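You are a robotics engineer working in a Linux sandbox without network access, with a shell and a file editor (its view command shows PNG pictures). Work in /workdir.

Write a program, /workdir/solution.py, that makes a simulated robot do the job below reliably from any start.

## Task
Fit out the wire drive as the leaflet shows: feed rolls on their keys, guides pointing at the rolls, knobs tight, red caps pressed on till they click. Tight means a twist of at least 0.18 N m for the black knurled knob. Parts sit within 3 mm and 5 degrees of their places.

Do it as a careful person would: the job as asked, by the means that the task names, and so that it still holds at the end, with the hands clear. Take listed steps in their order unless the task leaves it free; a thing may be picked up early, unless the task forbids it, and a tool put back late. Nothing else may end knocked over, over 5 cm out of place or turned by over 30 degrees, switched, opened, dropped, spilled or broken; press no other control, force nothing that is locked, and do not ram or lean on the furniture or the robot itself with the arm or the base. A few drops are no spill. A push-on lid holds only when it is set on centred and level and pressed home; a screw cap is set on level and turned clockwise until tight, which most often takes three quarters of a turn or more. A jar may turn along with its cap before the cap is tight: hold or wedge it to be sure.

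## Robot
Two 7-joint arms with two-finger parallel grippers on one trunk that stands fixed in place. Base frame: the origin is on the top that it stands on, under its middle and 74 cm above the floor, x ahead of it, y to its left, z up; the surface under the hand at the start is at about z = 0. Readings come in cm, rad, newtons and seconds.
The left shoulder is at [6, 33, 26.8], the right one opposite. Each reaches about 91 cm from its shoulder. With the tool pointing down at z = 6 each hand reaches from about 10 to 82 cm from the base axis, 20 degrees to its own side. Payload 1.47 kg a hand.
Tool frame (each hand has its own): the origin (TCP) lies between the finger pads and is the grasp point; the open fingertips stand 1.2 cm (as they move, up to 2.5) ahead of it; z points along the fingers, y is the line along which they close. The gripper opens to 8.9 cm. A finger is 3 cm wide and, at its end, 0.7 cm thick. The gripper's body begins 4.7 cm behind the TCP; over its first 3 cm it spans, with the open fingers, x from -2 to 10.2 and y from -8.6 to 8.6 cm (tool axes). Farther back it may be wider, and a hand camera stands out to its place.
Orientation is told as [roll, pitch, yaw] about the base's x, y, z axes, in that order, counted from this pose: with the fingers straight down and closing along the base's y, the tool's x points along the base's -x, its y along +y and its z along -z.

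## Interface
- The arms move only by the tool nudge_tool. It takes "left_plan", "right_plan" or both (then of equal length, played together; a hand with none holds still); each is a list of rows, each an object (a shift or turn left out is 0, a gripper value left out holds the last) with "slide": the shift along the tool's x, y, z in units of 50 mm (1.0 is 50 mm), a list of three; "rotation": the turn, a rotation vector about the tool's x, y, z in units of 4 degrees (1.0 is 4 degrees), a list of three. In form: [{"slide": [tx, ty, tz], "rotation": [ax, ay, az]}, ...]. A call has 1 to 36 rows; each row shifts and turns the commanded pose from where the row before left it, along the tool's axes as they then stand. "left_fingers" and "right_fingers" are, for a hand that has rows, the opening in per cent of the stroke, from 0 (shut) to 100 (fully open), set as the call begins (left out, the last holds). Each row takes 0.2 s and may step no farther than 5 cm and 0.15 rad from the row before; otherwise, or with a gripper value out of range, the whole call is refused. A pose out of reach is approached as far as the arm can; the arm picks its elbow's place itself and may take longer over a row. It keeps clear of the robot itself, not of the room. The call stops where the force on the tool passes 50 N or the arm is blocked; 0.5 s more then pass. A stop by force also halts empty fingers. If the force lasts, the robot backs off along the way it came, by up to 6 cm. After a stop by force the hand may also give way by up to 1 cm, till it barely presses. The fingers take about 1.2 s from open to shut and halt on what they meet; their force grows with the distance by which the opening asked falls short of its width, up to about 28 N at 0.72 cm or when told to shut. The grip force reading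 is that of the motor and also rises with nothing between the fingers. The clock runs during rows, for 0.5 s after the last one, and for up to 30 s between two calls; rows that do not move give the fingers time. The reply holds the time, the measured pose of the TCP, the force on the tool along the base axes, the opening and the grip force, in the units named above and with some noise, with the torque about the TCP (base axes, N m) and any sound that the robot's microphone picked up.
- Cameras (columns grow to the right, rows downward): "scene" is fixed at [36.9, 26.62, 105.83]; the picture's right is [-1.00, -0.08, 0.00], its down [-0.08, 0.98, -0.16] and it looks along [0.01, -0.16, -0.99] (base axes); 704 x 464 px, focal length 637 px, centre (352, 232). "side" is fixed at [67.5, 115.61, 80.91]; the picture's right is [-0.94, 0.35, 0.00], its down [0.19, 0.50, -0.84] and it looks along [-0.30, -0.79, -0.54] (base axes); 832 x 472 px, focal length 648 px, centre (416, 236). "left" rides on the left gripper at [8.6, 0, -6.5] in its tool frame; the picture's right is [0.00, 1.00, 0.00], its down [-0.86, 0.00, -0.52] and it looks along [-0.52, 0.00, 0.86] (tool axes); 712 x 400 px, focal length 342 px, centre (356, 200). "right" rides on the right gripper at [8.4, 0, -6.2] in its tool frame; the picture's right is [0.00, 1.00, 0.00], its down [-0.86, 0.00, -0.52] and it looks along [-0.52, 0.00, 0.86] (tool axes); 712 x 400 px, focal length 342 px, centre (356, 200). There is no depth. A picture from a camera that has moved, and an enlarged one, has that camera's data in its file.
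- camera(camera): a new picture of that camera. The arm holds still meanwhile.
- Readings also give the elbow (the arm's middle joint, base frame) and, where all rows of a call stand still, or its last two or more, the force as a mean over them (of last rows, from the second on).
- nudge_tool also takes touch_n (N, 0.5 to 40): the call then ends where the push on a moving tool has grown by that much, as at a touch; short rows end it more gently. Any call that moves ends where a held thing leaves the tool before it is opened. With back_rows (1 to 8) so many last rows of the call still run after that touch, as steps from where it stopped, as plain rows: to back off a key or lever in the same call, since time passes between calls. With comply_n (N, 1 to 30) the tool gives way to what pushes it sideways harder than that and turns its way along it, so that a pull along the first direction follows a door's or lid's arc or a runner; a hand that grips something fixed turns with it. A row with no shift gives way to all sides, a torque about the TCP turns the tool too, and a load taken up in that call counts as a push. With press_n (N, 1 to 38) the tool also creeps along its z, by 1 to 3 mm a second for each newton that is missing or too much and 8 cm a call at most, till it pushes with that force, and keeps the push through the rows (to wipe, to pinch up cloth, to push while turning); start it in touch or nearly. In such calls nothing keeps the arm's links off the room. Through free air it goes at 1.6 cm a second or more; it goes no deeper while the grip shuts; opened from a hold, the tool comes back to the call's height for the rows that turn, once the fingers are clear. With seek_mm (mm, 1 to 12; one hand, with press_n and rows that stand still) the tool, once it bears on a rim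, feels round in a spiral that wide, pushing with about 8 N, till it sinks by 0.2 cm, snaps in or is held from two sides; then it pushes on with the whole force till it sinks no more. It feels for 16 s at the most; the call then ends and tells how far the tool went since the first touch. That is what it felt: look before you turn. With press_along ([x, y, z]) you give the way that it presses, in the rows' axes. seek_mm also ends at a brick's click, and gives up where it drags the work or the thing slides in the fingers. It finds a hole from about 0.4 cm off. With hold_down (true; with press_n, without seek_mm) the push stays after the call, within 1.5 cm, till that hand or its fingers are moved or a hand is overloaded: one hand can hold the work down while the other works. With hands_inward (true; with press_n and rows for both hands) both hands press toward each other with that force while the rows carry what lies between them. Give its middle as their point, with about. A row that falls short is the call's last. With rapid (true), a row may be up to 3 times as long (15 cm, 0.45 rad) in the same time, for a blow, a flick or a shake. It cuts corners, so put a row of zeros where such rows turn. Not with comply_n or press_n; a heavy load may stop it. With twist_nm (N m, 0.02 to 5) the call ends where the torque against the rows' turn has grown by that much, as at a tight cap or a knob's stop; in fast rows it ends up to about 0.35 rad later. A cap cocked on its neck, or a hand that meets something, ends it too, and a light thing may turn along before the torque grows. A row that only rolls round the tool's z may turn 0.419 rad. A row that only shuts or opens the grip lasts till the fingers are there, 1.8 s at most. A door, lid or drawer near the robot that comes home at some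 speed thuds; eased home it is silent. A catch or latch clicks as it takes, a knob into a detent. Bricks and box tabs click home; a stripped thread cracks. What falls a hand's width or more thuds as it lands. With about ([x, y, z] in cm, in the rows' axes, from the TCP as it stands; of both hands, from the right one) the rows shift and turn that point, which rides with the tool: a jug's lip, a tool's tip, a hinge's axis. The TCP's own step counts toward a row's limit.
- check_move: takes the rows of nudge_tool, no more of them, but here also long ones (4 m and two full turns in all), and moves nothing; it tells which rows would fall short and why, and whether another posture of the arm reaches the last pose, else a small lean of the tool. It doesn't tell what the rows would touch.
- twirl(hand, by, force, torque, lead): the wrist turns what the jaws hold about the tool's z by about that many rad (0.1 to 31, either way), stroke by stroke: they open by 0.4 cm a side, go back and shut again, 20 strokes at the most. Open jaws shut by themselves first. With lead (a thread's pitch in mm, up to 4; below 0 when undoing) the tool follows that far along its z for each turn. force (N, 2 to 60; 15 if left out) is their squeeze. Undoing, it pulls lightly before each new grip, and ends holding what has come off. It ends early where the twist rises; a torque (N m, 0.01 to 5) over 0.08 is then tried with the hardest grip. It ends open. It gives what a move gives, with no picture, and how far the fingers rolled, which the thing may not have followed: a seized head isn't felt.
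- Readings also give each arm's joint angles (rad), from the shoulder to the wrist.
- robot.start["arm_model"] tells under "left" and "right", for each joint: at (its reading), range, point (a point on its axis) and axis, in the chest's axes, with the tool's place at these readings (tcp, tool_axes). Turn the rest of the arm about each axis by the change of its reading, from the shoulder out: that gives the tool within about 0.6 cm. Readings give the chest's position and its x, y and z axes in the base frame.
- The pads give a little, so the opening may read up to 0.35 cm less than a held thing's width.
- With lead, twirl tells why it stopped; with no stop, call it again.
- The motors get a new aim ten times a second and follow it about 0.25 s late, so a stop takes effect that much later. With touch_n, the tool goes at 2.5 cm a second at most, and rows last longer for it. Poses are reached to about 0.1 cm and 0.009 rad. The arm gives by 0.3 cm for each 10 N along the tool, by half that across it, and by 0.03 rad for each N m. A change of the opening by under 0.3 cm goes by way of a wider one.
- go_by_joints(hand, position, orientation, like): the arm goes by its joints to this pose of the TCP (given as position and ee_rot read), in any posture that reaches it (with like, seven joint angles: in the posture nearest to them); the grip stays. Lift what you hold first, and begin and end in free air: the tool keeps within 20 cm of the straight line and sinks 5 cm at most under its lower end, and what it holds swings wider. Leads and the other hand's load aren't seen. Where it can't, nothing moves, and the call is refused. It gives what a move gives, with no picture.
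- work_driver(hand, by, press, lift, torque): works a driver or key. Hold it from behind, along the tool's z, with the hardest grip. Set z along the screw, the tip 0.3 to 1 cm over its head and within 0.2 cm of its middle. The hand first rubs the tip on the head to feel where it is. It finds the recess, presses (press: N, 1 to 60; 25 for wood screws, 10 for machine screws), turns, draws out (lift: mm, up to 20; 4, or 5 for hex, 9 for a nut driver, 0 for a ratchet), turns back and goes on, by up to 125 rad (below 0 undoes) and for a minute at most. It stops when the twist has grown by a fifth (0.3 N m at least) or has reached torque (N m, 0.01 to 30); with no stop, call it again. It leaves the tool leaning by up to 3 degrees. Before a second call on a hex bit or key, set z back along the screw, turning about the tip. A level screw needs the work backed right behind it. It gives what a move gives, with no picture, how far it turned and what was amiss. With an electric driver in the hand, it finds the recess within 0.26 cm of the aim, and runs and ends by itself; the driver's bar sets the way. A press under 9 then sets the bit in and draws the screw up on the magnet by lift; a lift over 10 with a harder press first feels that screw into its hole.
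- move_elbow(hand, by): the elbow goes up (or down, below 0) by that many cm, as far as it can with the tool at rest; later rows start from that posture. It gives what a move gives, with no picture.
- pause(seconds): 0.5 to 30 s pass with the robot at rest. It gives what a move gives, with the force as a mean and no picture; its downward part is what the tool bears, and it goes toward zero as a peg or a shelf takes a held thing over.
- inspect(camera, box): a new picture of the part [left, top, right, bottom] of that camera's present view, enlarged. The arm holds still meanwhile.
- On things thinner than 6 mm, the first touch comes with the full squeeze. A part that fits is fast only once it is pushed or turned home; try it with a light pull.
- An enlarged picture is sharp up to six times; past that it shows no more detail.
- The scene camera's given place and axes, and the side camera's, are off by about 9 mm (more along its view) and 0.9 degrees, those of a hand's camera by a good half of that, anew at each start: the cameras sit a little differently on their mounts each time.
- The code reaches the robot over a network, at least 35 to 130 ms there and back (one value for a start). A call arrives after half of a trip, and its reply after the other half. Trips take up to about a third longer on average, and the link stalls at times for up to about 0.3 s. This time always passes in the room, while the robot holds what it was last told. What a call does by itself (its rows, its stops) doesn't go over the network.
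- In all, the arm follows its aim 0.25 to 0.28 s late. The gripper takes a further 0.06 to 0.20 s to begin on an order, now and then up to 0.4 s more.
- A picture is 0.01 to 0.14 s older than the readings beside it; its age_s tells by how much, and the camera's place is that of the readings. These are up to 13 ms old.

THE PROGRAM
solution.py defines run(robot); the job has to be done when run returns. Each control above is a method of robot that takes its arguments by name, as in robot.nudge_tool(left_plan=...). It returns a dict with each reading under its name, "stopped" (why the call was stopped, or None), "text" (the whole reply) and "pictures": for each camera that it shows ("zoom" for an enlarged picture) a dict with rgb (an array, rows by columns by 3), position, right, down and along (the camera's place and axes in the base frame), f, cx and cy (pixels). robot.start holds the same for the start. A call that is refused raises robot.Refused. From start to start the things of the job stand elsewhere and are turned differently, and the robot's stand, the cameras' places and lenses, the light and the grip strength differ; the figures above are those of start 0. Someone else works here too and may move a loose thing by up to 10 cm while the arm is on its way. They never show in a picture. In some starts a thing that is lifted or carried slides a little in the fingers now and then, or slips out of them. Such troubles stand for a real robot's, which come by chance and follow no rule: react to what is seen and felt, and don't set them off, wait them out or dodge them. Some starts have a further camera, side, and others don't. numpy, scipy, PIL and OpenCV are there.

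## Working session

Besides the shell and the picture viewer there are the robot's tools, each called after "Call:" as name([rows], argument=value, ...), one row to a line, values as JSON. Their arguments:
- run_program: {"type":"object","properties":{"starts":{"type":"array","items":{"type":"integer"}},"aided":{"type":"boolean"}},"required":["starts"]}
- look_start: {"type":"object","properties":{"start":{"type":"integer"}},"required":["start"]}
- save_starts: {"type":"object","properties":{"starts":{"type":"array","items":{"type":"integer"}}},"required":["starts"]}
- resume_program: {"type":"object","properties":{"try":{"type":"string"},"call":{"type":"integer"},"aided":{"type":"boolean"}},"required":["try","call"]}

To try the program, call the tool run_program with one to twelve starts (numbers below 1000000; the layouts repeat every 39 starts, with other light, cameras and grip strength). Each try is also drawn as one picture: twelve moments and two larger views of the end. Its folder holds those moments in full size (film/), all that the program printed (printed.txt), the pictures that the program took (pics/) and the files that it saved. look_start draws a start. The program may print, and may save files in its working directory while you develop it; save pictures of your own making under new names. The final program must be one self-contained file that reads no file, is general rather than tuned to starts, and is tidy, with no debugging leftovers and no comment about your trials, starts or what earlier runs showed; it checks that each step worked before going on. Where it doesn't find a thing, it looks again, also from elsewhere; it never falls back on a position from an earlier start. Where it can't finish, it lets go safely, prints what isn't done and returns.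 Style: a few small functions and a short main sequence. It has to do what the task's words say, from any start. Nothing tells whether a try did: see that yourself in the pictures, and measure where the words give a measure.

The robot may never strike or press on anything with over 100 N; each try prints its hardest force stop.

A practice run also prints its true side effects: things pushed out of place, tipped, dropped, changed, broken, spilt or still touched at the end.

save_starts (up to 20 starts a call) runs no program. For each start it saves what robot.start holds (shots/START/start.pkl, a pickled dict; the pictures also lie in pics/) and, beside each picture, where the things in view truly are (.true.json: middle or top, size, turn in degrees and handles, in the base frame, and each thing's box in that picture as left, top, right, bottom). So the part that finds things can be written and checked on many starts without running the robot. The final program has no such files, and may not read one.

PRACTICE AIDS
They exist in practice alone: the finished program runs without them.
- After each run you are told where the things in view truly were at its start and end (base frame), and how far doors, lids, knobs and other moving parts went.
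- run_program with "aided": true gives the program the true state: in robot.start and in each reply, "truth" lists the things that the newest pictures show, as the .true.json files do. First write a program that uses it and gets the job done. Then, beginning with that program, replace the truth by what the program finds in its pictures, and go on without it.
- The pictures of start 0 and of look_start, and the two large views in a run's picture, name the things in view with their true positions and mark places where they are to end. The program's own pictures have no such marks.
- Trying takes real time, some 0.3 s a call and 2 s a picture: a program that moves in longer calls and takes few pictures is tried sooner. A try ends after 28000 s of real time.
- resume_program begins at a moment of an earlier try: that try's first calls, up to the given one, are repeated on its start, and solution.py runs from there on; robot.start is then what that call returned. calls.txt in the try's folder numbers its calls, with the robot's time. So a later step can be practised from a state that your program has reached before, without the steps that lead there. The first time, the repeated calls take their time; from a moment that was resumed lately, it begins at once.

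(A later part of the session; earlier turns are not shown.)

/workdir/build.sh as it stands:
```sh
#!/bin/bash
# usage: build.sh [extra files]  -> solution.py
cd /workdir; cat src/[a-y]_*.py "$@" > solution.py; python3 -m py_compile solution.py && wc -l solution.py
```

```bash
cd /workdir; cat src/g_bench.py src/h_find.py
```

```text
# ---------------------------------------------------------------- the bench

class Camera:
    """A camera whose pose is given with each look, since the one in its pictures is a little off."""

    def __init__(self, robot, name):
        self.robot, self.name, self.first = robot, name, View.of(robot.start["pictures"][name])

    def field(self, T):
        """What the camera takes in from the pose T."""
        return View(self.first.shade, T, self.first.f, self.first.centre)

    def look(self, T, point=None, half=3.0, blockers=()):
        """A new picture from the pose T, enlarged round the point if one is given."""
        if point is None:
            return View.of(self.robot.camera(camera=self.name)["pictures"][self.name], T, blockers)
        view = self.field(T)
        size = view.size * np.clip(2 * half * view.scale(point) / view.size[1], 1 / 6, 1)
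        corner = np.clip(view.project(point) - size / 2, 0, view.size - size)
        picture = self.robot.inspect(camera=self.name, box=[int(edge) for edge in (*corner, *(corner + size))])
        return View.of(picture["pictures"]["zoom"], T, blockers)


class Hand(Arm):
    """An arm with its camera, and what it holds."""

    def __init__(self, robot, name):
        super().__init__(robot, name)
        self.camera, self.hold = Camera(robot, name), None
        self.mount = inv(self.tool) @ self.camera.first.T

    @property
    def holding(self):
        return self.hold is not None and self.opening > self.hold.width - 0.5

    def look(self, point=None, half=3.0):
        return self.camera.look(self.tool @ self.mount, point, half, placed(finger_solids(self.opening), self.tool))

    def viewpoints(self, point, away, yaws, pitches):
        """Tool poses from which the camera looks at the point."""
        back = pose(*-apply(self.mount, (0, 0, away)))
        return np.array([pose(*point, 0, pitch, yaw) @ DOWN @ back for yaw, pitch in product(yaws, pitches)])


class Bench:
    """What is known of the table and the things on it; one hand works there and the other stands aside."""

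    def __init__(self, robot):
        self.scene, self.hand, self.other = Camera(robot, "scene"), Hand(robot, "left"), Hand(robot, "right")
        self.drive, self.leaflet, self.loose, self.fitted = None, None, [], []
        self.chance = np.random.default_rng(0)

    def fixtures(self):
        """What stands fixed on the table, and the wall behind it. An unseen leaflet may stand anywhere in its row."""
        D = self.drive
        slope, width = (D @ pose(0, 9, -PLATE), 40) if self.leaflet is None else (self.leaflet, 21.5)
        return TRUNK + [box(D, (-10.8, 10.8), (-5, 5), (-PLATE, 0)), box(D, (-11, 11), (-6, 6), (-PLATE, -7.1)),
                        post(D @ pose(z=-3.9, rx=-pi / 2), 2.9, (4, 14)),
                        box(D @ RACK, (-5.2, 5.2), (-2.4, 2.4), (0, 1.3)),
                        box(slope @ LEAN, (-width, width), (-0.3, 15), (0, 31.5)),
                        box(D, (-200, 200), (42, 99), (-20, 200))]

    def screens(self):
        """What may hide the table from the working hand's camera."""
        return self.fixtures() + self.hand.column + self.other.column

    def solids(self, but=None):
        """Everything that the working hand has to keep clear of, the table first."""
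        parts = [solid for part in self.loose + self.fitted if part is not but for solid in part.solids()]
        return [TABLE_TOP] + self.fixtures() + pins(self.drive) + parts + self.other.solids()

    def missing(self):
        found = Counter(part.kind for part in self.loose + self.fitted if part.quality)
        return list(Counter(kind for kind, _ in JOB) - found)

    def swapped(self):
        """The bench as it would be with the other hand at work."""
        bench = copy(self)
        bench.hand, bench.other = self.other, self.hand
        return bench

    def travel(self, q):
        """Take the working arm to the joint angles; a posture that it fails to reach is shunned from then on."""
        hand = self.hand
        balls = hand_balls(hand.opening, hand.hold and hand.hold.balls())
        hand.shunned.append(q)
        for _ in range(4):
            if all(hand.swing(via) for via in route(hand, hand.q, q, self.solids(), balls)):
                hand.shunned.pop()
                return
        raise Failed(f"the {hand.name} arm does not take the posture that is needed")

    def visit(self, goals, costs=0.0):
        """Take the empty hand to the handiest of the goals; False if it can reach none."""
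        hand, solids = self.hand, self.solids()
        cost, q = postures_for(hand, solids, goals, goals)
        cost = np.where(gap(solids + hand.column, goals, hand_balls(hand.opening)) > 1.5, cost + costs, np.inf)
        for i in np.argsort(cost)[:min(3, np.isfinite(cost).sum())]:
            try:
                self.travel(q[i])
            except Failed as failure:
                note("Trying another way:", failure)
                continue
            hand.rest()
            return True
        return False

    def park(self):
        """Fold the working arm up over its foot, side on to the drive if there is room for that."""
        hand, solids = self.hand, self.solids()
        if hand.parked is None:
            q = np.array([[turn, *FOLDED, hand.q[6]] for turn in span(2.8, 0.1)])
            tools = hand.forward(q)
            room = np.minimum(hand.link_gap(solids, q), gap(solids, tools, hand_balls(hand.opening)))
            facing = unit(tools[:, :2, 3] - hand.foot[:2, 3]) @ unit(self.drive[:2, 3] - hand.foot[:2, 3])
            hand.parked = q[np.argmin(np.abs(facing) + 0.2 * np.abs(q[:, 0] - hand.q[0]) - np.minimum(room, 2.5))]
        self.travel(hand.parked)

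    def change_hands(self):
        self.park()
        self.hand, self.other = self.other, self.hand


# ---------------------------------------------------------------- finding the drive

def drive_guesses(view):
    """Poses at which the picture looks most like the plate, with its dark sockets and collars."""
    x, y = np.meshgrid(span(10, 0.25), span(4.25, 0.25))
    collars = np.hypot(np.abs(x) - 3.4, np.abs(y) - 1.9)
    sockets = (np.abs((x + 3.9) % 7.8 - 3.9) < 0.75) & (np.abs(y) < 0.56)
    pattern = cv2.GaussianBlur(np.float32(1 - sockets - (collars < 1.1) + 0.7 * (collars < 0.55)), (0, 0), 0.8)
    level = np.stack([*np.meshgrid(span(50, 0.25), span(50, 0.25)), np.zeros((401, 401))], -1)
    middle, guesses = view.onto(view.centre, PLATE), []
    for yaw in circle(45) / 2:
        T = pose(*middle, rz=yaw)
        top = cv2.GaussianBlur(view.at(view.project(apply(T, level))).mean(2), (0, 0), 0.6)
        _, score, _, (column, row) = cv2.minMaxLoc(cv2.matchTemplate(top, pattern, cv2.TM_CCOEFF_NORMED))
        guesses.append((score, T @ pose(column * 0.25 - 40, row * 0.25 - 45.75)))
    guesses = [T for _, T in sorted(guesses, key=lambda guess: -guess[0])]
    return [T for i, T in enumerate(guesses) if all(apart(T, earlier) > 5 for earlier in guesses[:i])][:3]


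def fit_drive(view, guess, doubt, spread):
    turns = [guess @ pose(rz=turn) for turn in span(0.08, 0.04)]
    shifts = grid(span(doubt, 0.25), span(doubt, 0.25), span(spread[2], 0.8))
    T = match(view.patch(guess[:3, 3], 14, 5), DRIVE, turns, shifts, pins(guess))[0]
    return refine(view, DRIVE, T, spread, pins(T), reaches=(0.4, 0.3, 0.2, 0.1, 0.07, 0.05))


def find_drive(bench):
    """Look for the drive with the scene camera; draw the arms in and aside where they hide it."""
    scene = bench.scene
    for aside in (0, 12, -24, None):
        for guess in drive_guesses(scene.look(scene.first.T)):
            view = scene.look(scene.first.T, guess[:3, 3], 12)
            fit = max((fit_drive(view, guess @ pose(rz=turn), 0.75, (1, 1, 0, 0, 0, 0.1)) for turn in (0, pi)),
                      key=lambda fit: fit.support)
            note("drive", fit.support)
            if fit.support > 0.5:
                return fit.pose
        for hand in (bench.hand, bench.other) if aside is not None else ():
            x, y = hand.tool[:2, 3] - hand.foot[:2, 3]
            inward = min(0, 28 - np.hypot(x, y))
            hand.glide(pose(*apply(pose(rz=np.arctan2(y, x)), (inward, aside, 3))) @ hand.tool, 1, touch_n=8)
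    raise Failed("the drive was not found")


def fit_leaflet(view, drive):
    """The pose of the leaflet's foot at which its dark drawings best fit the picture, and how well they do."""
    sheet = grid(span(19.5, 1.5), [0], 14 + span(13.5, 1.5))
    ink = sum(dark * np.exp(-((sheet[:, 0] - x) / 4) ** 2 - ((sheet[:, 2] - z) / 2.7) ** 2) for x, z, dark in DRAWINGS)
    ink = unit(ink - ink.mean())
    best = drive @ pose(0, 19, -PLATE)
    grey, cm = view.shade.mean(2), view.scale(apply(best @ LEAN, (0, 0, 14)))
    grey[view.blocked([], 0)] = np.median(grey)
    darkness = np.clip(cv2.GaussianBlur(grey, (0, 0), 4 * cm) - cv2.GaussianBlur(grey, (0, 0), 0.9 * cm), -0.2, 0.4)
    for half, step, turn in ((21, 1.4, 0.45), (1.5, 0.3, 0.08)):
        tries = []
        shifts = grid(span(half, step), span(0.7 * half, 0.7 * step), [0])
        for yaw in span(turn, turn / 7):
            points = apply(best @ pose(rz=yaw) @ LEAN, sheet) + (shifts @ best[:3, :3].T)[:, None]
            seen = cv2.remap(darkness, np.float32(view.project(points)), None, cv2.INTER_LINEAR)
            scores = unit(seen - seen.mean(1, keepdims=True)) @ ink
            tries.append((scores.max(), best @ pose(*shifts[scores.argmax()], rz=yaw)))
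        score, best = max(tries, key=lambda tried: tried[0])
    return best @ pose(y=-0.9), score


def find_leaflet(bench):
    """Look for the leaflet behind the drive, so as to keep clear of it."""
    hand, fits, turns = bench.hand, [], span(0.6, 0.3)
    for across, away in ((0, 42), (-8, 48), (8, 48), (0, 36)):
        goals = hand.viewpoints(apply(bench.drive, (across, 24, 0)), away, yaw_of(bench.drive) + pi / 2 + turns,
                                (0, -0.2, 0.2))
        if bench.visit(goals, np.repeat(np.abs(turns), 3)):
            fits.append(fit_leaflet(hand.look(), bench.drive))
            note("leaflet", *fits[-1])
            if fits[-1][1] > 0.66 or any(apart(fits[-1][0], earlier) < 2.5 for earlier, _ in fits[:-1]):
                return fits[-1][0]
    raise Failed("the leaflet was not found")


def calibrate(bench):
    """Look at the drive from all sides, and solve for the camera's place on the hand and the drive's pose."""
    hand, sights, leeway = bench.hand, [], span(0.45, 0.15)
    for yaw in yaw_of(bench.drive) + circle(6) + pi / 2:
        aim = bench.drive[:3, 3] + apply(pose(rz=yaw), (0, 3 * (-1) ** len(sights), 0))
        if bench.visit(hand.viewpoints(aim, 17.5, yaw + leeway, (0, 0.25)),
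                       np.add.outer(3 * np.abs(leeway), (0, 0.5)).ravel()):
            view = hand.look(bench.drive[:3, 3], 7.5)
            fit = fit_drive(view, bench.drive, 3, (1, 1, 1.6, 0.05, 0.05, 0.1))
            if fit.support > 0.6:
                sights.append((view, fit))
    if len(sights) < 4:
        raise Failed(f"the {hand.name} camera has not seen enough of the drive")

    def drive(x):
        return bench.drive @ pose(x[6], x[7], rz=x[8])

    def errors(x):
        return np.concatenate([fit.errors(view, view.T @ inv(view.T @ pose(*x[:6])) @ drive(x)) for view, fit in sights])

    x = settle(errors, np.array([1, 1, 2, 0.03, 0.03, 0.03, 3, 3, 0.1]), 0.04, 12)
    note("calibration", x, np.median(np.abs(errors(x))), [round(fit.support, 2) for _, fit in sights])
    if np.median(np.abs(errors(x))) > 0.05:
        raise Failed(f"the {hand.name} camera's pictures of the drive disagree")
    hand.mount, bench.drive = hand.mount @ pose(*x[:6]), drive(x)
    return sights


def find_key(sights, shaft):
    """The angle at which the brass key stands on the shaft."""
    angles = circle(360)
    key = np.r_[grid([0.9], span(0.1, 0.05), (0.5, 0.7, 0.9)), grid((0.78, 0.85), span(0.1, 0.05), [1.1])]
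    points = np.array([apply(shaft @ pose(rz=angle), key) for angle in angles])
    score, weight = 0.0, 0.1
    for view, fit in sights:
        r, _, b = view.at(view.project(apply(fit.pose, points))).mean(1).T
        x, y, _ = apply(inv(fit.pose @ shaft), view.eye)
        facing = np.cos(angles - np.arctan2(y, x)).clip(0) ** 2
        score, weight = score + facing * (r - b - np.median(r - b)), weight + facing
    score = ndimage.gaussian_filter1d(score / weight, 4, mode="wrap")
    if score.max() < 0.2:
        raise Failed("a shaft's key was not found")
    return angles[score.argmax()]


# ---------------------------------------------------------------- finding the parts

SURE = 0.63  # the share of a part's edges that a picture has to bear out


def look_at_table(bench, point=None, half=3.0):
    """A picture of the working hand, with the colour of the open table in it."""
    view = bench.hand.look(point, half)
    pixels = view.pixels()[::10, ::10]
    ground = view.onto(pixels, 0.05)
    free = ((np.abs(apply(inv(bench.drive), ground)[..., :2]) < (45, 28)).all(-1)
            & ~hidden(bench.screens() + view.blockers, view.eye, ground))
    colours = view.at(pixels)[free if free.sum() > 100 else free | True]
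    view.table = np.median(colours[:, 1]) + np.median(colours - colours[:, 1:2], 0)
    return view


def patches(view, screens, near):
    """Tone and place of each patch on the table that may be a part."""
    ground = view.onto(view.pixels(), 1.0)
    free = ~view.blocked(screens, 0.4) & (norm(ground - near, axis=-1) < 60) & (norm(ground - view.eye, axis=-1) < 65)
    tones, cm = view.tones.copy(), view.scale(view.onto(view.centre, 0))
    blue = cv2.GaussianBlur(view.shade[..., 2] - view.shade[..., 0], (0, 0), 0.15 * cm)
    table = free * tones[TABLE] + 1e-3
    blue -= cv2.GaussianBlur(blue * table, (0, 0), 2 * cm) / cv2.GaussianBlur(table, (0, 0), 2 * cm)
    tones[GREY] = (blue > 0.06) * (tones[GREY] + tones[TABLE])
    for tone in range(TABLE):
        labels, _ = ndimage.label(ndimage.binary_opening((tones[tone] > 0.5) & free, iterations=1 + int(cm / 12)))
        for label, window in enumerate(ndimage.find_objects(labels), 1):
            points = ground[window][labels[window] == label]
            if 0.6 < len(points) / view.scale(points.mean(0)) ** 2 < 45:
                yield tone, points.mean(0)


def examine(view, kind, poses, doubt, screens):
    """The part of this kind that best fits the picture, within doubt of one of the poses."""
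    middle = Part(kind, poses[0]).middle
    around = middle + grid(span(4, 1), span(4, 1), [0.6])
    screens = [solid for solid in screens + view.blockers if hidden([solid], view.eye, around).any()]
    view = View(view.shade, view.T, view.f, view.centre, view.table, screens)
    small = view.patch(middle, doubt + kind.size + 1.5, 9)
    T, score = match(small, kind.shape, poses, grid(span(doubt, 0.15), span(doubt, 0.15), [0]), (), 0.35)
    if score < 0.3 or distance(screens, Part(kind, T).middle[None])[0] < 0.4:
        return Part(kind, T, 0.0)
    fit = refine(view, kind.shape, T, (0.5, 0.5, 0, 0, 0, 0.2 * (kind.spins == 2 or abs(T[2, 2]) < 0.9)),
                 reaches=(0.3, 0.2, 0.1, 0.06))
    faces = kind.shape.seen(fit.pose, view.eye, screens)[1]
    u, v = np.clip(small.project(apply(fit.pose, kind.shape.spots[faces])) + 0.5, 0, small.size - 1).astype(int).T
    tone = small.tones[kind.shape.tones[faces], v, u].sum() / (faces.sum() + 1)
    shown = fit.count / kind.shape.seen(fit.pose, view.eye)[0].sum()
    note("  examined", kind.name, fit.pose, score, fit.support, tone, shown)
    return Part(kind, fit.pose, fit.support * min(1, tone / 0.6) * min(1, shown / 0.65))


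def identify(bench, view, kinds, point):
    """The part of one of these kinds that best fits the picture at the point, upright or lying."""
    in_rack, found = (np.abs(apply(inv(bench.drive @ RACK), point)[:2]) < (5, 2)).all(), []
    for lying in range(1 if in_rack else 2):
        for kind in kinds:
            for rest in kind.rests[1:] if lying else kind.rests[:1]:
                middle = Part(kind, rest).middle
                x, y, _ = view.onto(view.project(point), middle[2])
                yaws = circle(1 if kind.spins > 2 and abs(rest[2, 2]) > 0.9 else int(15 * kind.size))
                poses = [pose(x, y, 0.2 * in_rack, rz=yaw) @ pose(*-middle[:2]) @ rest for yaw in yaws]
                found.append(examine(view, kind, poses, 1.5, bench.screens()))
                found[-1].quality -= 0.07 * lying
        if max(part.quality for part in found) > 0.85:
            break
    return max(found, key=lambda part: part.quality)


def in_sight(view, screens, points):
    """Whether a part at each of the points would lie wholly in the picture, with its middle in the clear."""
    around = points[..., None, :] + grid((-2.5, 2.5), (-2.5, 2.5), [1])
    return view.shows(around).all(-1) & ~hidden(screens + view.blockers, view.eye, points)


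def notice(bench):
    """Add the missing parts that the hand sees from where it is, after a closer look at each."""
    view = look_at_table(bench)
    guesses = [([kind for kind in KINDS if (kind.shape.tones == tone).mean() > 0.1], point)
               for tone, point in patches(view, bench.screens(), bench.drive[:3, 3])]
    guesses += [((INLET, MIDDLE, OUTLET), slot) for slot in apply(bench.drive @ RACK, grid((-4, 0, 4), [0], [2]))]
    for kinds, point in guesses:
        known = [solid for part in bench.loose for solid in part.solids()]
        if (set(kinds) & set(bench.missing()) and distance(known, point[None])[0] > 0.3
                and in_sight(view, bench.screens(), point)):
            part = identify(bench, look_at_table(bench, point, 1.5 + max(kind.size for kind in kinds)), kinds, point)
            if part.quality > SURE and part.kind in bench.missing() and distance(known, part.middle[None])[0] > 0.3:
                note("found", part.kind.name, part.pose, part.quality)
                bench.loose.append(part)


def search(bench, near=None, views=12):
    """Look over the table, each time where most is still unseen and first near the given point, till all is found."""
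    hand, screens = bench.hand, bench.screens()
    points = apply(bench.drive, grid(span(46, 2), span(32, 2) - 4, [0.8 - PLATE]))
    points = points[distance(screens, points) > 0.8]
    unseen = np.exp(-(norm(points - bench.drive[:3, 3], axis=1) / 30) ** 2)
    if near is not None:
        unseen += 10 * np.exp(-(norm(points[:, :2] - near[:2], axis=1) / 12) ** 2)
    neighbours = np.exp(-(norm(points[:, None] - points, axis=2) / 8) ** 2)

    def seen_from(tool):
        view, blockers = hand.camera.field(tool @ hand.mount), screens + placed(finger_solids(hand.opening), tool)
        return in_sight(view, blockers, points) & (norm(points - view.eye, axis=1) < 45)

    for _ in range(views):
        if not bench.missing():
            return
        best = (neighbours @ unseen).argmax()
        goals = hand.viewpoints(points[best], 30, circle(8) + bench.chance.random(), (0.55, 0.25, -0.1))
        gains = np.array([unseen[seen_from(goal)].sum() for goal in goals])
        if bench.visit(goals, -5 * gains / (gains.max() + 1e-9)):
            notice(bench)
            unseen[seen_from(hand.tool)] *= 0.2
        unseen *= 1 - 0.5 * neighbours[best]


def find_keyway(view, T):
    """A feed roll's pose, turned so that x points to its keyway."""
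    angles = circle(360)
    ring = np.array([apply(T @ pose(rz=angle), grid((0.86, 0.9, 0.94), [0], [1.19])) for angle in angles])
    shade = view.at(view.project(ring)).mean((1, 2))
    notch = ndimage.uniform_filter1d(shade, 22, mode="wrap")
    flanks = [np.roll(ndimage.uniform_filter1d(shade, 10, mode="wrap"), shift) - notch for shift in (20, -20)]
    score = ndimage.gaussian_filter1d(np.sqrt((flanks[0] * flanks[1]).clip(0)), 2, mode="wrap")
    best = score.argmax()
    rival = np.roll(score, -best)[40:-40].max()
    note("keyway", np.degrees(angles[best]), score[best] / (rival + 0.01))
    return T @ pose(rz=angles[best])
```

```bash
cd /workdir; cat src/i_grasp.py tmp/dev.py
```

```text
# ---------------------------------------------------------------- planning a transfer

PLAY = 0.6  # how much wider than a part the fingers open round it
LIFT, DROP = 1.3, 4.5  # how far the hand goes straight up or down where it takes a part, and where it leaves it
TILTS = [0] + [side * tilt for tilt in (0.25, 0.52, 0.79, 1.05, 1.3, pi / 2, 2.1, 2.36) for side in (1, -1)]


@dataclass
class Transfer:
    """A way of taking a part to a goal: the tool's pose in the part's frame, and the postures at both ends."""
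    hand: Hand
    kind: Kind
    grasp: np.ndarray
    width: float
    goal: np.ndarray
    pick: np.ndarray
    place: np.ndarray
    cost: float

    def balls(self):
        """The part as it rides on the tool."""
        return self.kind.balls(inv(self.grasp))


def on_drive(T):
    return T[2, 3] > PLATE - 2


def lift_for(T):
    return DROP if on_drive(T) else LIFT


def grasps(kind):
    """Cost, width and tool poses of each way to hold the part, the plainest first."""
    ways = []
    for (rank, (pinch, width)), tilt, aside in product(enumerate(kind.pinches), TILTS, (0, 0.6, -0.6, 1.1, -1.1)):
        tool = pinch @ pose(ry=tilt) @ DOWN @ pose(aside, 0, 0.45 - fingertip(width))
        ways.append((0.8 * rank + 4 * abs(tilt) + 1.5 * abs(aside), width,
                     np.array([pose(rz=spin) for spin in circle(kind.spins)]) @ tool))
    return sorted(ways, key=lambda way: way[0])


def backed_off(tool, rise, length=6.0):
    """The tool so far on its way out from the work: straight up by rise, then back along itself."""
    return pose(z=min(rise, length)) @ tool @ pose(z=min(0, rise - length))


def crowding(solids, tools, rise, width):
    """The cost of having the hand so near other things on its way out from each of the tool poses."""
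    cost, fingers = np.full(len(tools), np.inf), finger_balls(width + PLAY)
    free = (np.abs(tools[:, 2, 1]) < 0.1) & (gap([TABLE_TOP], tools, hand_balls(width)) > 0.12)
    if free.any():
        way = np.array([backed_off(tools[free], rise, length) for length in (0, 0.3, 0.6, 1, 1.5, 2, 3, 4.5, 6)])
        room = np.minimum(gap(solids[1:], way, fingers), gap(solids, way, BODY) - 0.3).min(0)
        cost[free] = np.where(room > 0.08, 3 * np.maximum(0, 0.8 - room), np.inf)
    return cost


def plan_transfer(bench, part, goals):
    """The best way to take the part straight to one of the goals, or None."""
    hand, kind, solids, best, lowest = bench.hand, part.kind, bench.solids(part), None, np.inf
    poses, rises = [part.pose, *goals], [lift_for(part.pose)] + [DROP] * len(goals)
    unfit = np.where(np.subtract.outer(range(kind.spins), range(kind.spins)) % (kind.spins // kind.twins), np.inf, 0)

    def totals(costs):
        return costs[0][:, None] + costs[1:, None] + unfit

    for plainness, width, tools in grasps(kind)[:1 if kind is KNOB and on_drive(goals[0]) else None]:
        if plainness > lowest - 1.5:
            break
        costs, postures = np.full((len(poses), kind.spins), np.inf), np.zeros((len(poses), kind.spins, 7))
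        for cost, T, rise in zip(costs, poses, rises):
            if T is part.pose or np.isfinite(costs[0]).any():
                cost[:] = crowding(solids + hand.column + placed(kind.solids[1:], T), T @ tools, rise, width)
        for cost, q, T, rise in zip(costs, postures, poses, rises):
            free = np.isfinite(cost)
            if free.any() and np.isfinite(totals(costs)).any():
                effort, q[free] = postures_for(hand, solids, T @ tools[free], backed_off(T @ tools[free], rise))
                cost[free] += effort
        total = plainness + totals(costs)
        n, i, k = np.unravel_index(total.argmin(), total.shape)
        if total.min() < lowest:
            lowest = total.min()
            best = Transfer(hand, kind, tools[i], width, goals[n] @ tools[k] @ inv(tools[i]), postures[0, i],
                            postures[n + 1, k], lowest + 5 * (not on_drive(goals[n])))
    return best


def free_spot(bench):
    """A place on the table with room all round, within easy reach."""
    points = apply(bench.drive, grid(span(32, 2), span(16, 2), [-PLATE]))
    room = distance(bench.solids()[1:] + bench.hand.column, points[:, None] + [(0, 0, 1), (0, 0, 10)], 15)
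    reach = np.abs(norm(points - bench.hand.foot[:3, 3], axis=1) - 40)
    return points[np.argmax(np.minimum(room, (8, 15)).sum(1) - 0.2 * reach)]


def plan(bench, part, goal):
    """A transfer straight to the goal, or else to a free spot where the part is easier to take, upright if it can be."""
    kind, spot = part.kind, free_spot(bench)
    turned = [pose(*spot, rz=turn) for turn in circle(6) + bench.chance.random()]
    lying = [T @ rest for rest in kind.rests[1:3] for T in turned]
    return (plan_transfer(bench, part, [goal]) or plan_transfer(bench, part, turned) or plan_transfer(
        bench, part, [T for T in lying if plan_transfer(bench, Part(kind, T), [goal])] or lying))


def carrying_cost(bench, part, transfer):
    """How much the way between the transfer's two ends speaks against it: a part is best carried low."""
    hand, balls = bench.hand, hand_balls(transfer.width, transfer.balls())
    try:
        way = np.array([transfer.pick, *route(hand, transfer.pick, transfer.place, bench.solids(part), balls)])
    except Failed:
        return 30
    return 0.15 * max(0, hand.forward(np.linspace(way[:-1], way[1:], 6))[..., 2, 3].max() - 25)


def choose(bench, parts, goal):
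    """The handiest of the parts and the transfer for it, if any; with the other hand where that does much better."""
    best, lowest = (parts[0], None), np.inf
    for (trial, handicap), part in product(((bench, 0), (bench.swapped(), 2)), parts):
        transfer = plan(trial, part, goal) if lowest > 4.5 else None
        cost = transfer.cost + handicap + carrying_cost(trial, part, transfer) if transfer else np.inf
        if cost < lowest:
            best, lowest = (part, transfer), cost
    return best


def plan_put_down(bench, hold):
    """Give what the hand holds a new goal, at a free spot on the table."""
    spot, solids = free_spot(bench), bench.solids()
    goals = np.array([pose(*spot, rz=turn) @ rest for rest in hold.kind.rests for turn in circle(12)])
    tools = goals @ hold.grasp
    effort, q = postures_for(bench.hand, solids, tools, backed_off(tools, DROP))
    cost = effort + crowding(solids + bench.hand.column, tools, DROP, hold.width) + 10 * (goals[:, 2, 2] < 0.9)
    if np.isinf(cost).all():
        raise Failed(f"there is nowhere to put the {hold.kind.name} down")
    hold.goal, hold.place = goals[cost.argmin()], q[cost.argmin()]


def plan_drag(bench, part):
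    """The tool's pose with the shut fingertips on the part, the posture above, and a shift into the open; or None."""
    hand, balls, around = bench.hand, part.kind.balls(part.pose), bench.solids(part)
    solids = around + hand.column
    shifts = np.array([apply(pose(rz=angle), (length, 0, 0)) for angle in circle(24) for length in (3, 5, 7)])
    ways = np.array([[pose(*shift * share) for share in np.linspace(0, 1, 8)] for shift in shifts])
    room = gap(solids[1:], ways, balls)
    merit = np.where(room.min(1) > np.minimum(room[:, 0] - 0.1, 0.2), room[:, -1] - 0.1 * norm(shifts, axis=1), -np.inf)
    top = pose(*part.middle[:2], balls[:, 2].max())
    tilts, asides = np.array([(tilt, 1.2 * np.sign(tilt) + aside) for tilt in TILTS[:7] for aside in (0, 0.6, -0.6)]).T
    tools = np.array([top @ pose(ry=tilt, rz=yaw) @ DOWN @ pose(aside, 0, -fingertip(0))
                      for tilt, aside in zip(tilts, asides) for yaw in circle(24)])
    plainness = np.repeat(4 * np.abs(tilts) + np.abs(asides), 24) + crowding(solids, tools, LIFT, 0)
    tools, plainness = tools[np.isfinite(plainness)], plainness[np.isfinite(plainness)]
    for i in np.argsort(-merit)[:min(12, np.isfinite(merit).sum()) if len(tools) else 0]:
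        cost = plainness + np.max([crowding(solids, way @ tools, LIFT, 0) for way in ways[i, 1::2]], 0)
        effort, q = postures_for(hand, around, tools, backed_off(tools, LIFT))
        cost += effort + postures_for(hand, around, ways[i, -1] @ tools, tools)[0]
        if np.isfinite(cost).any():
            return tools[cost.argmin()], q[cost.argmin()], shifts[i]
    return None



# ---- development wrapper
import pickle, time, traceback
np.set_printoptions(precision=3, suppress=True, linewidth=170)
LOG = []
STATE = {}
def six(T): return np.r_[T[:3,3],np.degrees(Rotation.from_matrix(T[:3,:3]).as_euler('xyz'))]
def note(*a):
    if a[0] == '  examined': return
    t = STATE['spy'].trace; t.write('    # ' + ' '.join(str(six(x)) if getattr(x, 'shape', 0) == (4, 4) else f'{x:.3f}' if isinstance(x, (float, np.floating)) else str(x) for x in a).replace('np.float64', '') + '\n'); t.flush()
NAMES={'silver feed roll':FEED_ROLL,'black pressure roll':PRESSURE_ROLL,'green inlet guide':INLET,'white double guide':MIDDLE,'brass outlet guide':OUTLET,'black knurled knob':KNOB,'yellow bridge':BRIDGE,'red axle cap':CAP}
def true_near(kind,T):
    c=[t for t in STATE['truth'] or [] if NAMES.get(t['name']) is kind]
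    if c:
        t=min(c,key=lambda t:norm(t['centre']-T[:3,3])); return ['true']+[t[k] for k in('centre','yaw','tilt')]
_look = Camera.look
def _logged(self, T, point=None, half=3.0, blockers=()):
    import sys
    v = _look(self, T, point, half, blockers); b = STATE.get('bench')
    fr = sys._getframe(1)
    while fr.f_code.co_name in ('look', 'look_at_table'): fr = fr.f_back
    h = next((h for h in (b.hand, b.other) if h.name == self.name), None) if b else None
    LOG.append(dict(k=len(LOG), cam=self.name, tag=fr.f_code.co_name, T=v.T, f=v.f, centre=v.centre, point=point, tool=h and h.tool, opening=h and h.opening,
        drive=b and b.drive, leaflet=b and b.leaflet, half=half, mount=h and h.mount, hold=h and h.hold and (h.hold.kind.name, h.hold.grasp), truth=STATE.get('truth'),
        loose=b and [(p.kind.name, p.pose) for p in b.loose], fitted=b and [(p.kind.name, p.pose) for p in b.fitted]))
    STATE['k'] = len(LOG) - 1
    return v
Camera.look = _logged
_init = Bench.__init__
def _binit(self, robot):
    _init(self, robot); STATE['bench'] = self
Bench.__init__ = _binit
class Spy:
    def __init__(s, r): s.r, s.start, s.Refused = r, r.start, r.Refused; s.n = 0; STATE['truth'] = r.start.get('truth'); STATE['spy'] = s; s.trace = open('trace.txt', 'w')
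    def __getattr__(s, k):
        def f(**a):
            try: out = getattr(s.r, k)(**a); s.n += 1
            except s.Refused as e: s.trace.write(f'    # REFUSED {k} {e}\n'); raise
            if k in ('camera', 'inspect'): STATE['truth'] = out.get('truth')
            h = a.get('hand') or ('left' if 'left_plan' in a else 'right')
            s.trace.write(f"{s.n} {k[:5]} {({x: np.round(y, 2).tolist() for x, y in a.items() if 'plan' not in x and x not in ('like', 'position', 'orientation', 'hand', 'camera', 'box')}) or ''} " + (f"pic {len(LOG)}" if k in ('camera', 'inspect') else ' '.join(str(out.get(x)) for x in ('time', h + '_position', h + '_ee_rot', h + '_force', h + '_width')) + ' ' + str(out.get('stopped') or '')[:150]
                + (f" dq {np.abs(np.subtract(a['like'], out[h + '_joint angles'])).max():.2f}" if 'like' in a else '')
                + ' ' + str({x: str(y)[:120] for x, y in out.items() if x not in ('text', 'pictures', 'truth', 'time', 'stopped') and not x.startswith(('left_', 'right_', 'chest', 'stopped')) and 'joints allow' not in x} or '')) + '\n'); s.trace.flush()
            return out
        return f
_run = run
def run(robot):
    t = time.process_time()
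    try: _run(Spy(robot))
    except Exception as e: print(repr(e), [f"{x.name}:{x.lineno}" for x in traceback.extract_tb(e.__traceback__)])
    finally:
        pickle.dump(LOG, open('log.pkl', 'wb')); print('cpu', round(time.process_time() - t), 'pictures', len(LOG), 'calls', STATE['spy'].n)
```

```bash
cd /workdir; cat src/j_work.py
```

```text
# ---------------------------------------------------------------- handling the parts

def withdraw(hand, rise):
    """Leave the work: straight up, then back along the tool."""
    tool = hand.tool
    hand.move(backed_off(tool, rise, rise), 0.5, touch_n=12)
    hand.move(backed_off(tool, rise))


def measure(bench, part):
    """Bring the pose of the part, and those of its neighbours, up to date from just above it."""
    kind, screens, view = part.kind, bench.screens(), look_at_table(bench)
    for other in bench.loose:
        if other is not part and apart(other.pose, part.pose) < 10 and in_sight(view, screens, other.middle):
            seen = examine(view, other.kind, [other.pose], 0.6, screens)
            other.pose = seen.pose if seen.quality > SURE else other.pose
    view = look_at_table(bench, part.middle, kind.size + 1.5)
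    seen = examine(view, kind, [part.pose], 1.0, screens)
    if seen.quality < 0.8 and not on_drive(part.pose):
        seen = max(seen, identify(bench, view, [kind], part.middle), key=lambda one: one.quality + 0.1 * (one is seen))
    note("measured", seen.quality, seen.pose, "was", part.pose, true_near(kind, seen.pose))
    if seen.quality < SURE - 0.1:
        bench.loose.remove(part)
        raise Failed(f"the {kind.name} is not where it was seen")
    part.pose = find_keyway(view, seen.pose) if kind is FEED_ROLL and seen.upright else seen.pose


def drag(bench, part):
    """Put the shut fingertips on a part that is too hemmed in to be gripped, and slide it into the open."""
    if not plan_drag(bench, part):
        bench.change_hands()
    hand = bench.hand
    hand.grip(0)
    for _ in range(2):
        way = plan_drag(bench, part)
        if not way:
            part.quality = 0
            raise Failed(f"the {part.kind.name} lies where the hands cannot get at it")
        tool, q, shift = way
        bench.travel(q)
        hand.rest()
        measure(bench, part)
    note("drag", tool, shift)
    hand.move(backed_off(tool, LIFT, LIFT), touch_n=6)
    hand.glide(pose(z=-0.8) @ tool, 0.15, touch_n=2)
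    hand.glide(pose(*shift) @ hand.tool, 0.25, press_n=3, press_along=hand.down)
    bench.loose.remove(part)
    withdraw(hand, LIFT)
    search(bench, part.middle + shift)


def approach(bench, kind, goal):
    """Bring the open hand over a part of this kind, with a plan that fits what it sees there; None if it had to drag."""
    parts = sorted((part for part in bench.loose if part.kind is kind), key=lambda part: not part.quality)
    if not parts:
        raise Failed(f"no {kind.name} has been found")
    for _ in range(5):
        part, transfer = choose(bench, parts, goal)
        if transfer is None:
            return drag(bench, part)
        note("plan", transfer.hand.name, transfer.cost, part.pose @ transfer.grasp, inv(bench.drive) @ transfer.goal)
        hand = transfer.hand
        if hand is not bench.hand:
            bench.change_hands()
        hand.grip(transfer.width + PLAY)
        bench.travel(transfer.pick)
        hand.rest()
        planned, parts = part.pose, [part]
        measure(bench, part)
        solids = bench.solids(part) + hand.column
        if (apart(planned, part.pose) < 1.5 and norm(turn_of(inv(planned) @ part.pose)) < 0.15 and
                crowding(solids, (part.pose @ transfer.grasp)[None], lift_for(part.pose), transfer.width)[0] < np.inf):
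            return part, transfer
    raise Failed(f"the {kind.name} could not be measured")


def take(bench, part, transfer):
    """Grip the part and lift it."""
    hand, tool, rise = bench.hand, part.pose @ transfer.grasp, lift_for(part.pose)
    bench.loose.remove(part)
    touched = hand.glide(backed_off(tool, rise, rise), touch_n=5) or hand.glide(tool, 0.3, touch_n=4)
    arrived = not touched and apart(hand.tool, tool) < 0.35
    if arrived:
        hand.grip(0)
    if not arrived or abs(hand.opening - transfer.width) > 0.3:
        hand.shunned.append(transfer.pick)
        hand.grip(max(hand.opening, transfer.width) + PLAY)
        withdraw(hand, rise)
        raise Failed(f"the fingers did not get the {part.kind.name}")
    x, _, z = (inv(tool) @ hand.tool)[:3, 3]
    transfer.grasp = transfer.grasp @ pose(x, 0, z)
    hand.hold = transfer
    withdraw(hand, rise)


def check_hold(hand):
    """See how the part sits in the fingers, and allow for it if it has slid; returns by how much it has."""
    hold, shape = hand.hold, hand.hold.kind.shape
    expected, pads = hand.tool @ inv(hold.grasp), hand.tool @ pose(z=fingertip(hold.width) - 0.45)
    middle = Part(hold.kind, expected).middle
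    view = hand.look(middle, hold.kind.size + 1.5)
    fit = refine(view, shape, expected, (0.1, 0.05, 0.1, 0.01, 0.02, 0.02), axes=pads)
    note("held", fit.support, fit.count, inv(pads) @ fit.pose @ inv(expected) @ pads, true_near(hold.kind, expected), middle)
    if fit.support < 0.7:
        swings = [pads @ pose(ry=angle) @ inv(pads) @ expected for angle in span(0.6, 0.06)]
        shifts = grid(span(1.2, 0.1), [0], span(1.2, 0.1)) @ pads[:3, :3].T
        start = match(view.patch(middle, hold.kind.size + 2.5, 14), shape, swings, shifts)[0]
        fit = max(fit, refine(view, shape, start, (0.3, 0.05, 0.3, 0.01, 0.1, 0.02), axes=pads),
                  key=lambda one: one.support + 0.08 * (one is fit))
        note("held again", fit.support, fit.count, inv(pads) @ fit.pose @ inv(expected) @ pads)
    moved = view.project(apply(fit.pose, shape.spots)) - view.project(apply(expected, shape.spots))
    slid = norm(moved, axis=1).max() / view.scale(middle)
    note("slid", slid)
    if slid > 0.15:
        hold.grasp = inv(fit.pose) @ hand.tool
    return slid


def carry(bench):
    """Take what the hand holds to just above its goal."""
    hand, hold = bench.hand, bench.hand.hold
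    bench.travel(hold.place)
    hand.move(pose(z=DROP) @ hold.goal @ hold.grasp)
    if not hand.holding:
        raise Failed(f"the {hold.kind.name} has slipped out")
    if check_hold(hand) > 0.15:
        hand.move(pose(z=DROP) @ hold.goal @ hold.grasp, touch_n=6)


def lower(hand):
    """Bring the part down till it touches; returns how far above its goal it then stands."""
    tool = hand.hold.goal @ hand.hold.grasp
    hand.move(pose(z=3.3) @ tool, touch_n=6)
    hand.glide(pose(z=-0.4) @ tool, 0.15, touch_n=5 if on_drive(hand.hold.goal) else 2)
    note("lowered", inv(hand.hold.goal) @ hand.tool @ inv(hand.hold.grasp))
    return hand.tool[2, 3] - tool[2, 3]


def release(bench):
    """Let go of the part at its goal."""
    hand, hold = bench.hand, bench.hand.hold
    hand.grip(hold.width + PLAY)
    (bench.fitted if on_drive(hold.goal) else bench.loose).append(Part(hold.kind, hold.goal))
    hand.hold = None
    withdraw(hand, DROP)


def put_down(bench):
    """Set what the hand holds on its goal on the table."""
    carry(bench)
    lower(bench.hand)
    release(bench)


def insert(hand):
    """Lower the part onto its pin or into its socket, feeling for the way in if it meets the rim."""
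    hold = hand.hold
    seat, height = (hold.goal @ hold.grasp)[2, 3], lower(hand)
    rim = {KNOB: 0.9, CAP: 0.5}.get(hold.kind, 0.2)
    if height > rim:
        hand.nudge([{}] * 2, press_n=10, seek_mm=3, press_along=hand.down)
        note("sought", inv(hold.goal) @ hand.tool @ inv(hold.grasp))
    if hand.tool[2, 3] - seat > rim + 0.15 or not hand.holding:
        withdraw(hand, DROP)
        raise Failed(f"the {hold.kind.name} did not go in")


def tighten(hand):
    """Screw the knob down till it takes more than the twist that is asked for; undo it if it jams on the way."""
    seat = (hand.hold.goal @ hand.hold.grasp)[2, 3]
    for _ in range(6):
        stopped = hand.call("twirl", hand=hand.name, by=31, force=25, torque=TIGHT, lead=1.0)
        note("twirled", inv(hand.hold.goal) @ hand.tool @ inv(hand.hold.grasp))
        if stopped and "torque" in stopped and hand.tool[2, 3] < seat + 0.45:
            return
    for _ in range(6):
        if hand.call("twirl", hand=hand.name, by=-31, force=40, lead=-1.0):
            break
    hand.grip(0)
    withdraw(hand, DROP)
    raise Failed("the knob did not screw down")


def mount(bench):
    """Set what the hand holds on the drive."""
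    hand = bench.hand
    carry(bench)
    hand.heard = ""
    insert(hand)
    if hand.hold.kind is KNOB:
        tighten(hand)
    release(bench)


def press_home(bench, cap):
    """Push on the cap with the shut fingertips; True if it has clicked."""
    hand = bench.hand
    hand.grip(0)
    tools = np.array([cap.pose @ pose(z=1.5 + fingertip(0), rz=yaw) @ DOWN for yaw in circle(12)])
    if not bench.visit(pose(z=3) @ tools):
        raise Failed("the cap is out of reach")
    tool = min(tools, key=lambda tool: norm(turn_of(inv(tool) @ hand.tool)))
    hand.glide(tool, 0.3, touch_n=3)
    for force in (15, 25, 35):
        hand.nudge([{}] * 10, press_n=force)
        if "snap" in hand.heard:
            break
    height = hand.tool[2, 3] - tool[2, 3]
    note("pressed", height, hand.heard)
    withdraw(hand, DROP)
    return "snap" in hand.heard and abs(height) < 0.3


def seen_home(bench, part):
    """Whether a picture shows the part on its seat; one that leaves a doubt is followed by others from elsewhere."""
    hand, shape, solids = bench.hand, part.kind.shape, bench.solids(part)[1:]
    for yaw in [None, *circle(3)]:
        if yaw is None or bench.visit(hand.viewpoints(part.middle, 16, yaw + span(0.6, 0.3), (0.1, 0.35))):
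            view = hand.look(part.middle, part.kind.size + 1.5)
            fit = refine(view, shape, part.pose, (0.05, 0.05, 0.1, 0, 0, 0), solids)
            note("seated", fit.support, fit.count, inv(part.pose) @ fit.pose, true_near(part.kind, part.pose), part.middle)
            if fit.support > SURE and apart(fit.pose, part.pose) < 0.3:
                return True
    return False


def secure(bench):
    """Check the part that was set on last, and press it home if it is a cap. A knob was checked by its twist."""
    part = bench.fitted[-1]
    if not (press_home(bench, part) if part.kind is CAP else part.kind is KNOB or seen_home(bench, part)):
        bench.loose.append(bench.fitted.pop())
        raise Failed(f"the {part.kind.name} is not home")


def recover(bench):
    """After a failed step: put down what is still held, and find again what is lost."""
    hand = bench.hand
    if hand.holding:
        plan_put_down(bench, hand.hold)
        put_down(bench)
    hand.hold, near = None, hand.tool[:3, 3]
    search(bench, near)
    if bench.missing():
        bench.change_hands()
        search(bench, near)


def fit(bench, kind, goal):
    """One step of the leaflet, tried till it has worked."""
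    count, failed = len(bench.fitted), False
    for _ in range(12):
        try:
            if failed:
                recover(bench)
            failed, found = False, len(bench.fitted) == count and approach(bench, kind, goal)
            if found:
                take(bench, *found)
                (mount if on_drive(found[1].goal) else put_down)(bench)
            if len(bench.fitted) > count:
                return secure(bench)
        except Failed as failure:
            print(f"Trying again: {failure}.")
            note("FAILED", failure)
            failed = True
    raise Failed(f"the {kind.name} could not be fitted")


def prepare(bench):
    """Find the drive, its keys, the leaflet and the parts; returns each part's goal in the leaflet's order."""
    bench.drive = find_drive(bench)
    bench.hand, bench.other = sorted((bench.hand, bench.other), key=lambda hand: apart(hand.foot, bench.drive))
    for _ in range(2):
        bench.change_hands()
        sights = calibrate(bench)
    keys = [find_key(sights, shaft) for shaft in SHAFTS]
    note("keys", np.degrees(keys), bench.drive)
    bench.leaflet = find_leaflet(bench)
    search(bench)
    return [(kind, bench.drive @ seat @ pose(rz=key)) for (kind, seat), key in zip_longest(JOB, keys, fillvalue=0)]


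def stand_clear(bench):
    """Put down whatever is still held, and take the hand away."""
    try:
        if bench.hand.holding:
            plan_put_down(bench, bench.hand.hold)
            put_down(bench)
        if bench.drive is not None:
            bench.park()
    except Failed as failure:
        print(f"The hand is not clear: {failure}.")


def run(robot):
    bench = Bench(robot)
    try:
        for kind, goal in prepare(bench):
            note("=====", len(bench.fitted), kind.name)
            fit(bench, kind, goal)
        print("The drive is fitted out.")
    except Failed as failure:
        print(f"Stopped: {failure}. Not fitted: {', '.join(kind.name for kind, _ in JOB[len(bench.fitted):])}.")
    stand_clear(bench)
```

```bash
cd /workdir; cat >> tmp/dev.py <<'EOF'
import builtins
_SAID = Counter()
def print(*a):
    s = ' '.join(map(str, a)); _SAID[s] += 1
    if _SAID[s] == 1 and (len(_SAID) < 7 or not s.startswith('Trying')): builtins.print(s[:260])
EOF
./build.sh tmp/dev.py; cat tmp/t11.out | tail -12; cat tmp/show.sh
```

```text
1643 solution.py
15 80s 2 6w 1 2 2 4 3 2 10t14w>1 8 3 5w
17 56s F6t30 F4t14 F1 F1^60 F4t14 4 2 2 1 F4 3 3
18 74s 2 5w 2 [drag]4 2 4 3 F1 F7t14>F7t14>F2^37 11t60 2 5
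19 76s 8t45 5t14 2 1 3 4 2 7t14>1 11w>1 8w^65 4 2
20 52s F1 F4t14^60 F1 F1 F2 4 2 2 1 F5 F2 F4t14
21 108s 2 3 2 2 2 4 3 F1 4w 4 5t14 7w
22 110s 6t30 6wW^33 3 2 4 5t14 4W 4w 9t30>3W 5 3 5t14
23 44s 6t30 8t14w 2 2 3 4 2 4w 1 F5 3 3
24 64s F4t14 5w 2 5t14 2 4 2 1 7t14>1 4 3 2
26 50s 2 F1 F1 2 2 7 3 2 5w 4 3 F5t14
25 98s 2 7wW 3 3 3 4 5W 4w 11t60>3W F4 F3 F3
27 45s F2 F1^50 F1 F1 F2 F3 2 2 7t14>1 3 2 2
show () 
{ 
    n=$(grep -n "$2" runs/$1/trace.txt | head -1 | cut -d: -f1);
    sed -n "$((n-$3)),$((n+$4))p" runs/$1/trace.txt | cut -c1-${5:-150} | sed 's/  */ /g';
    echo
}
```

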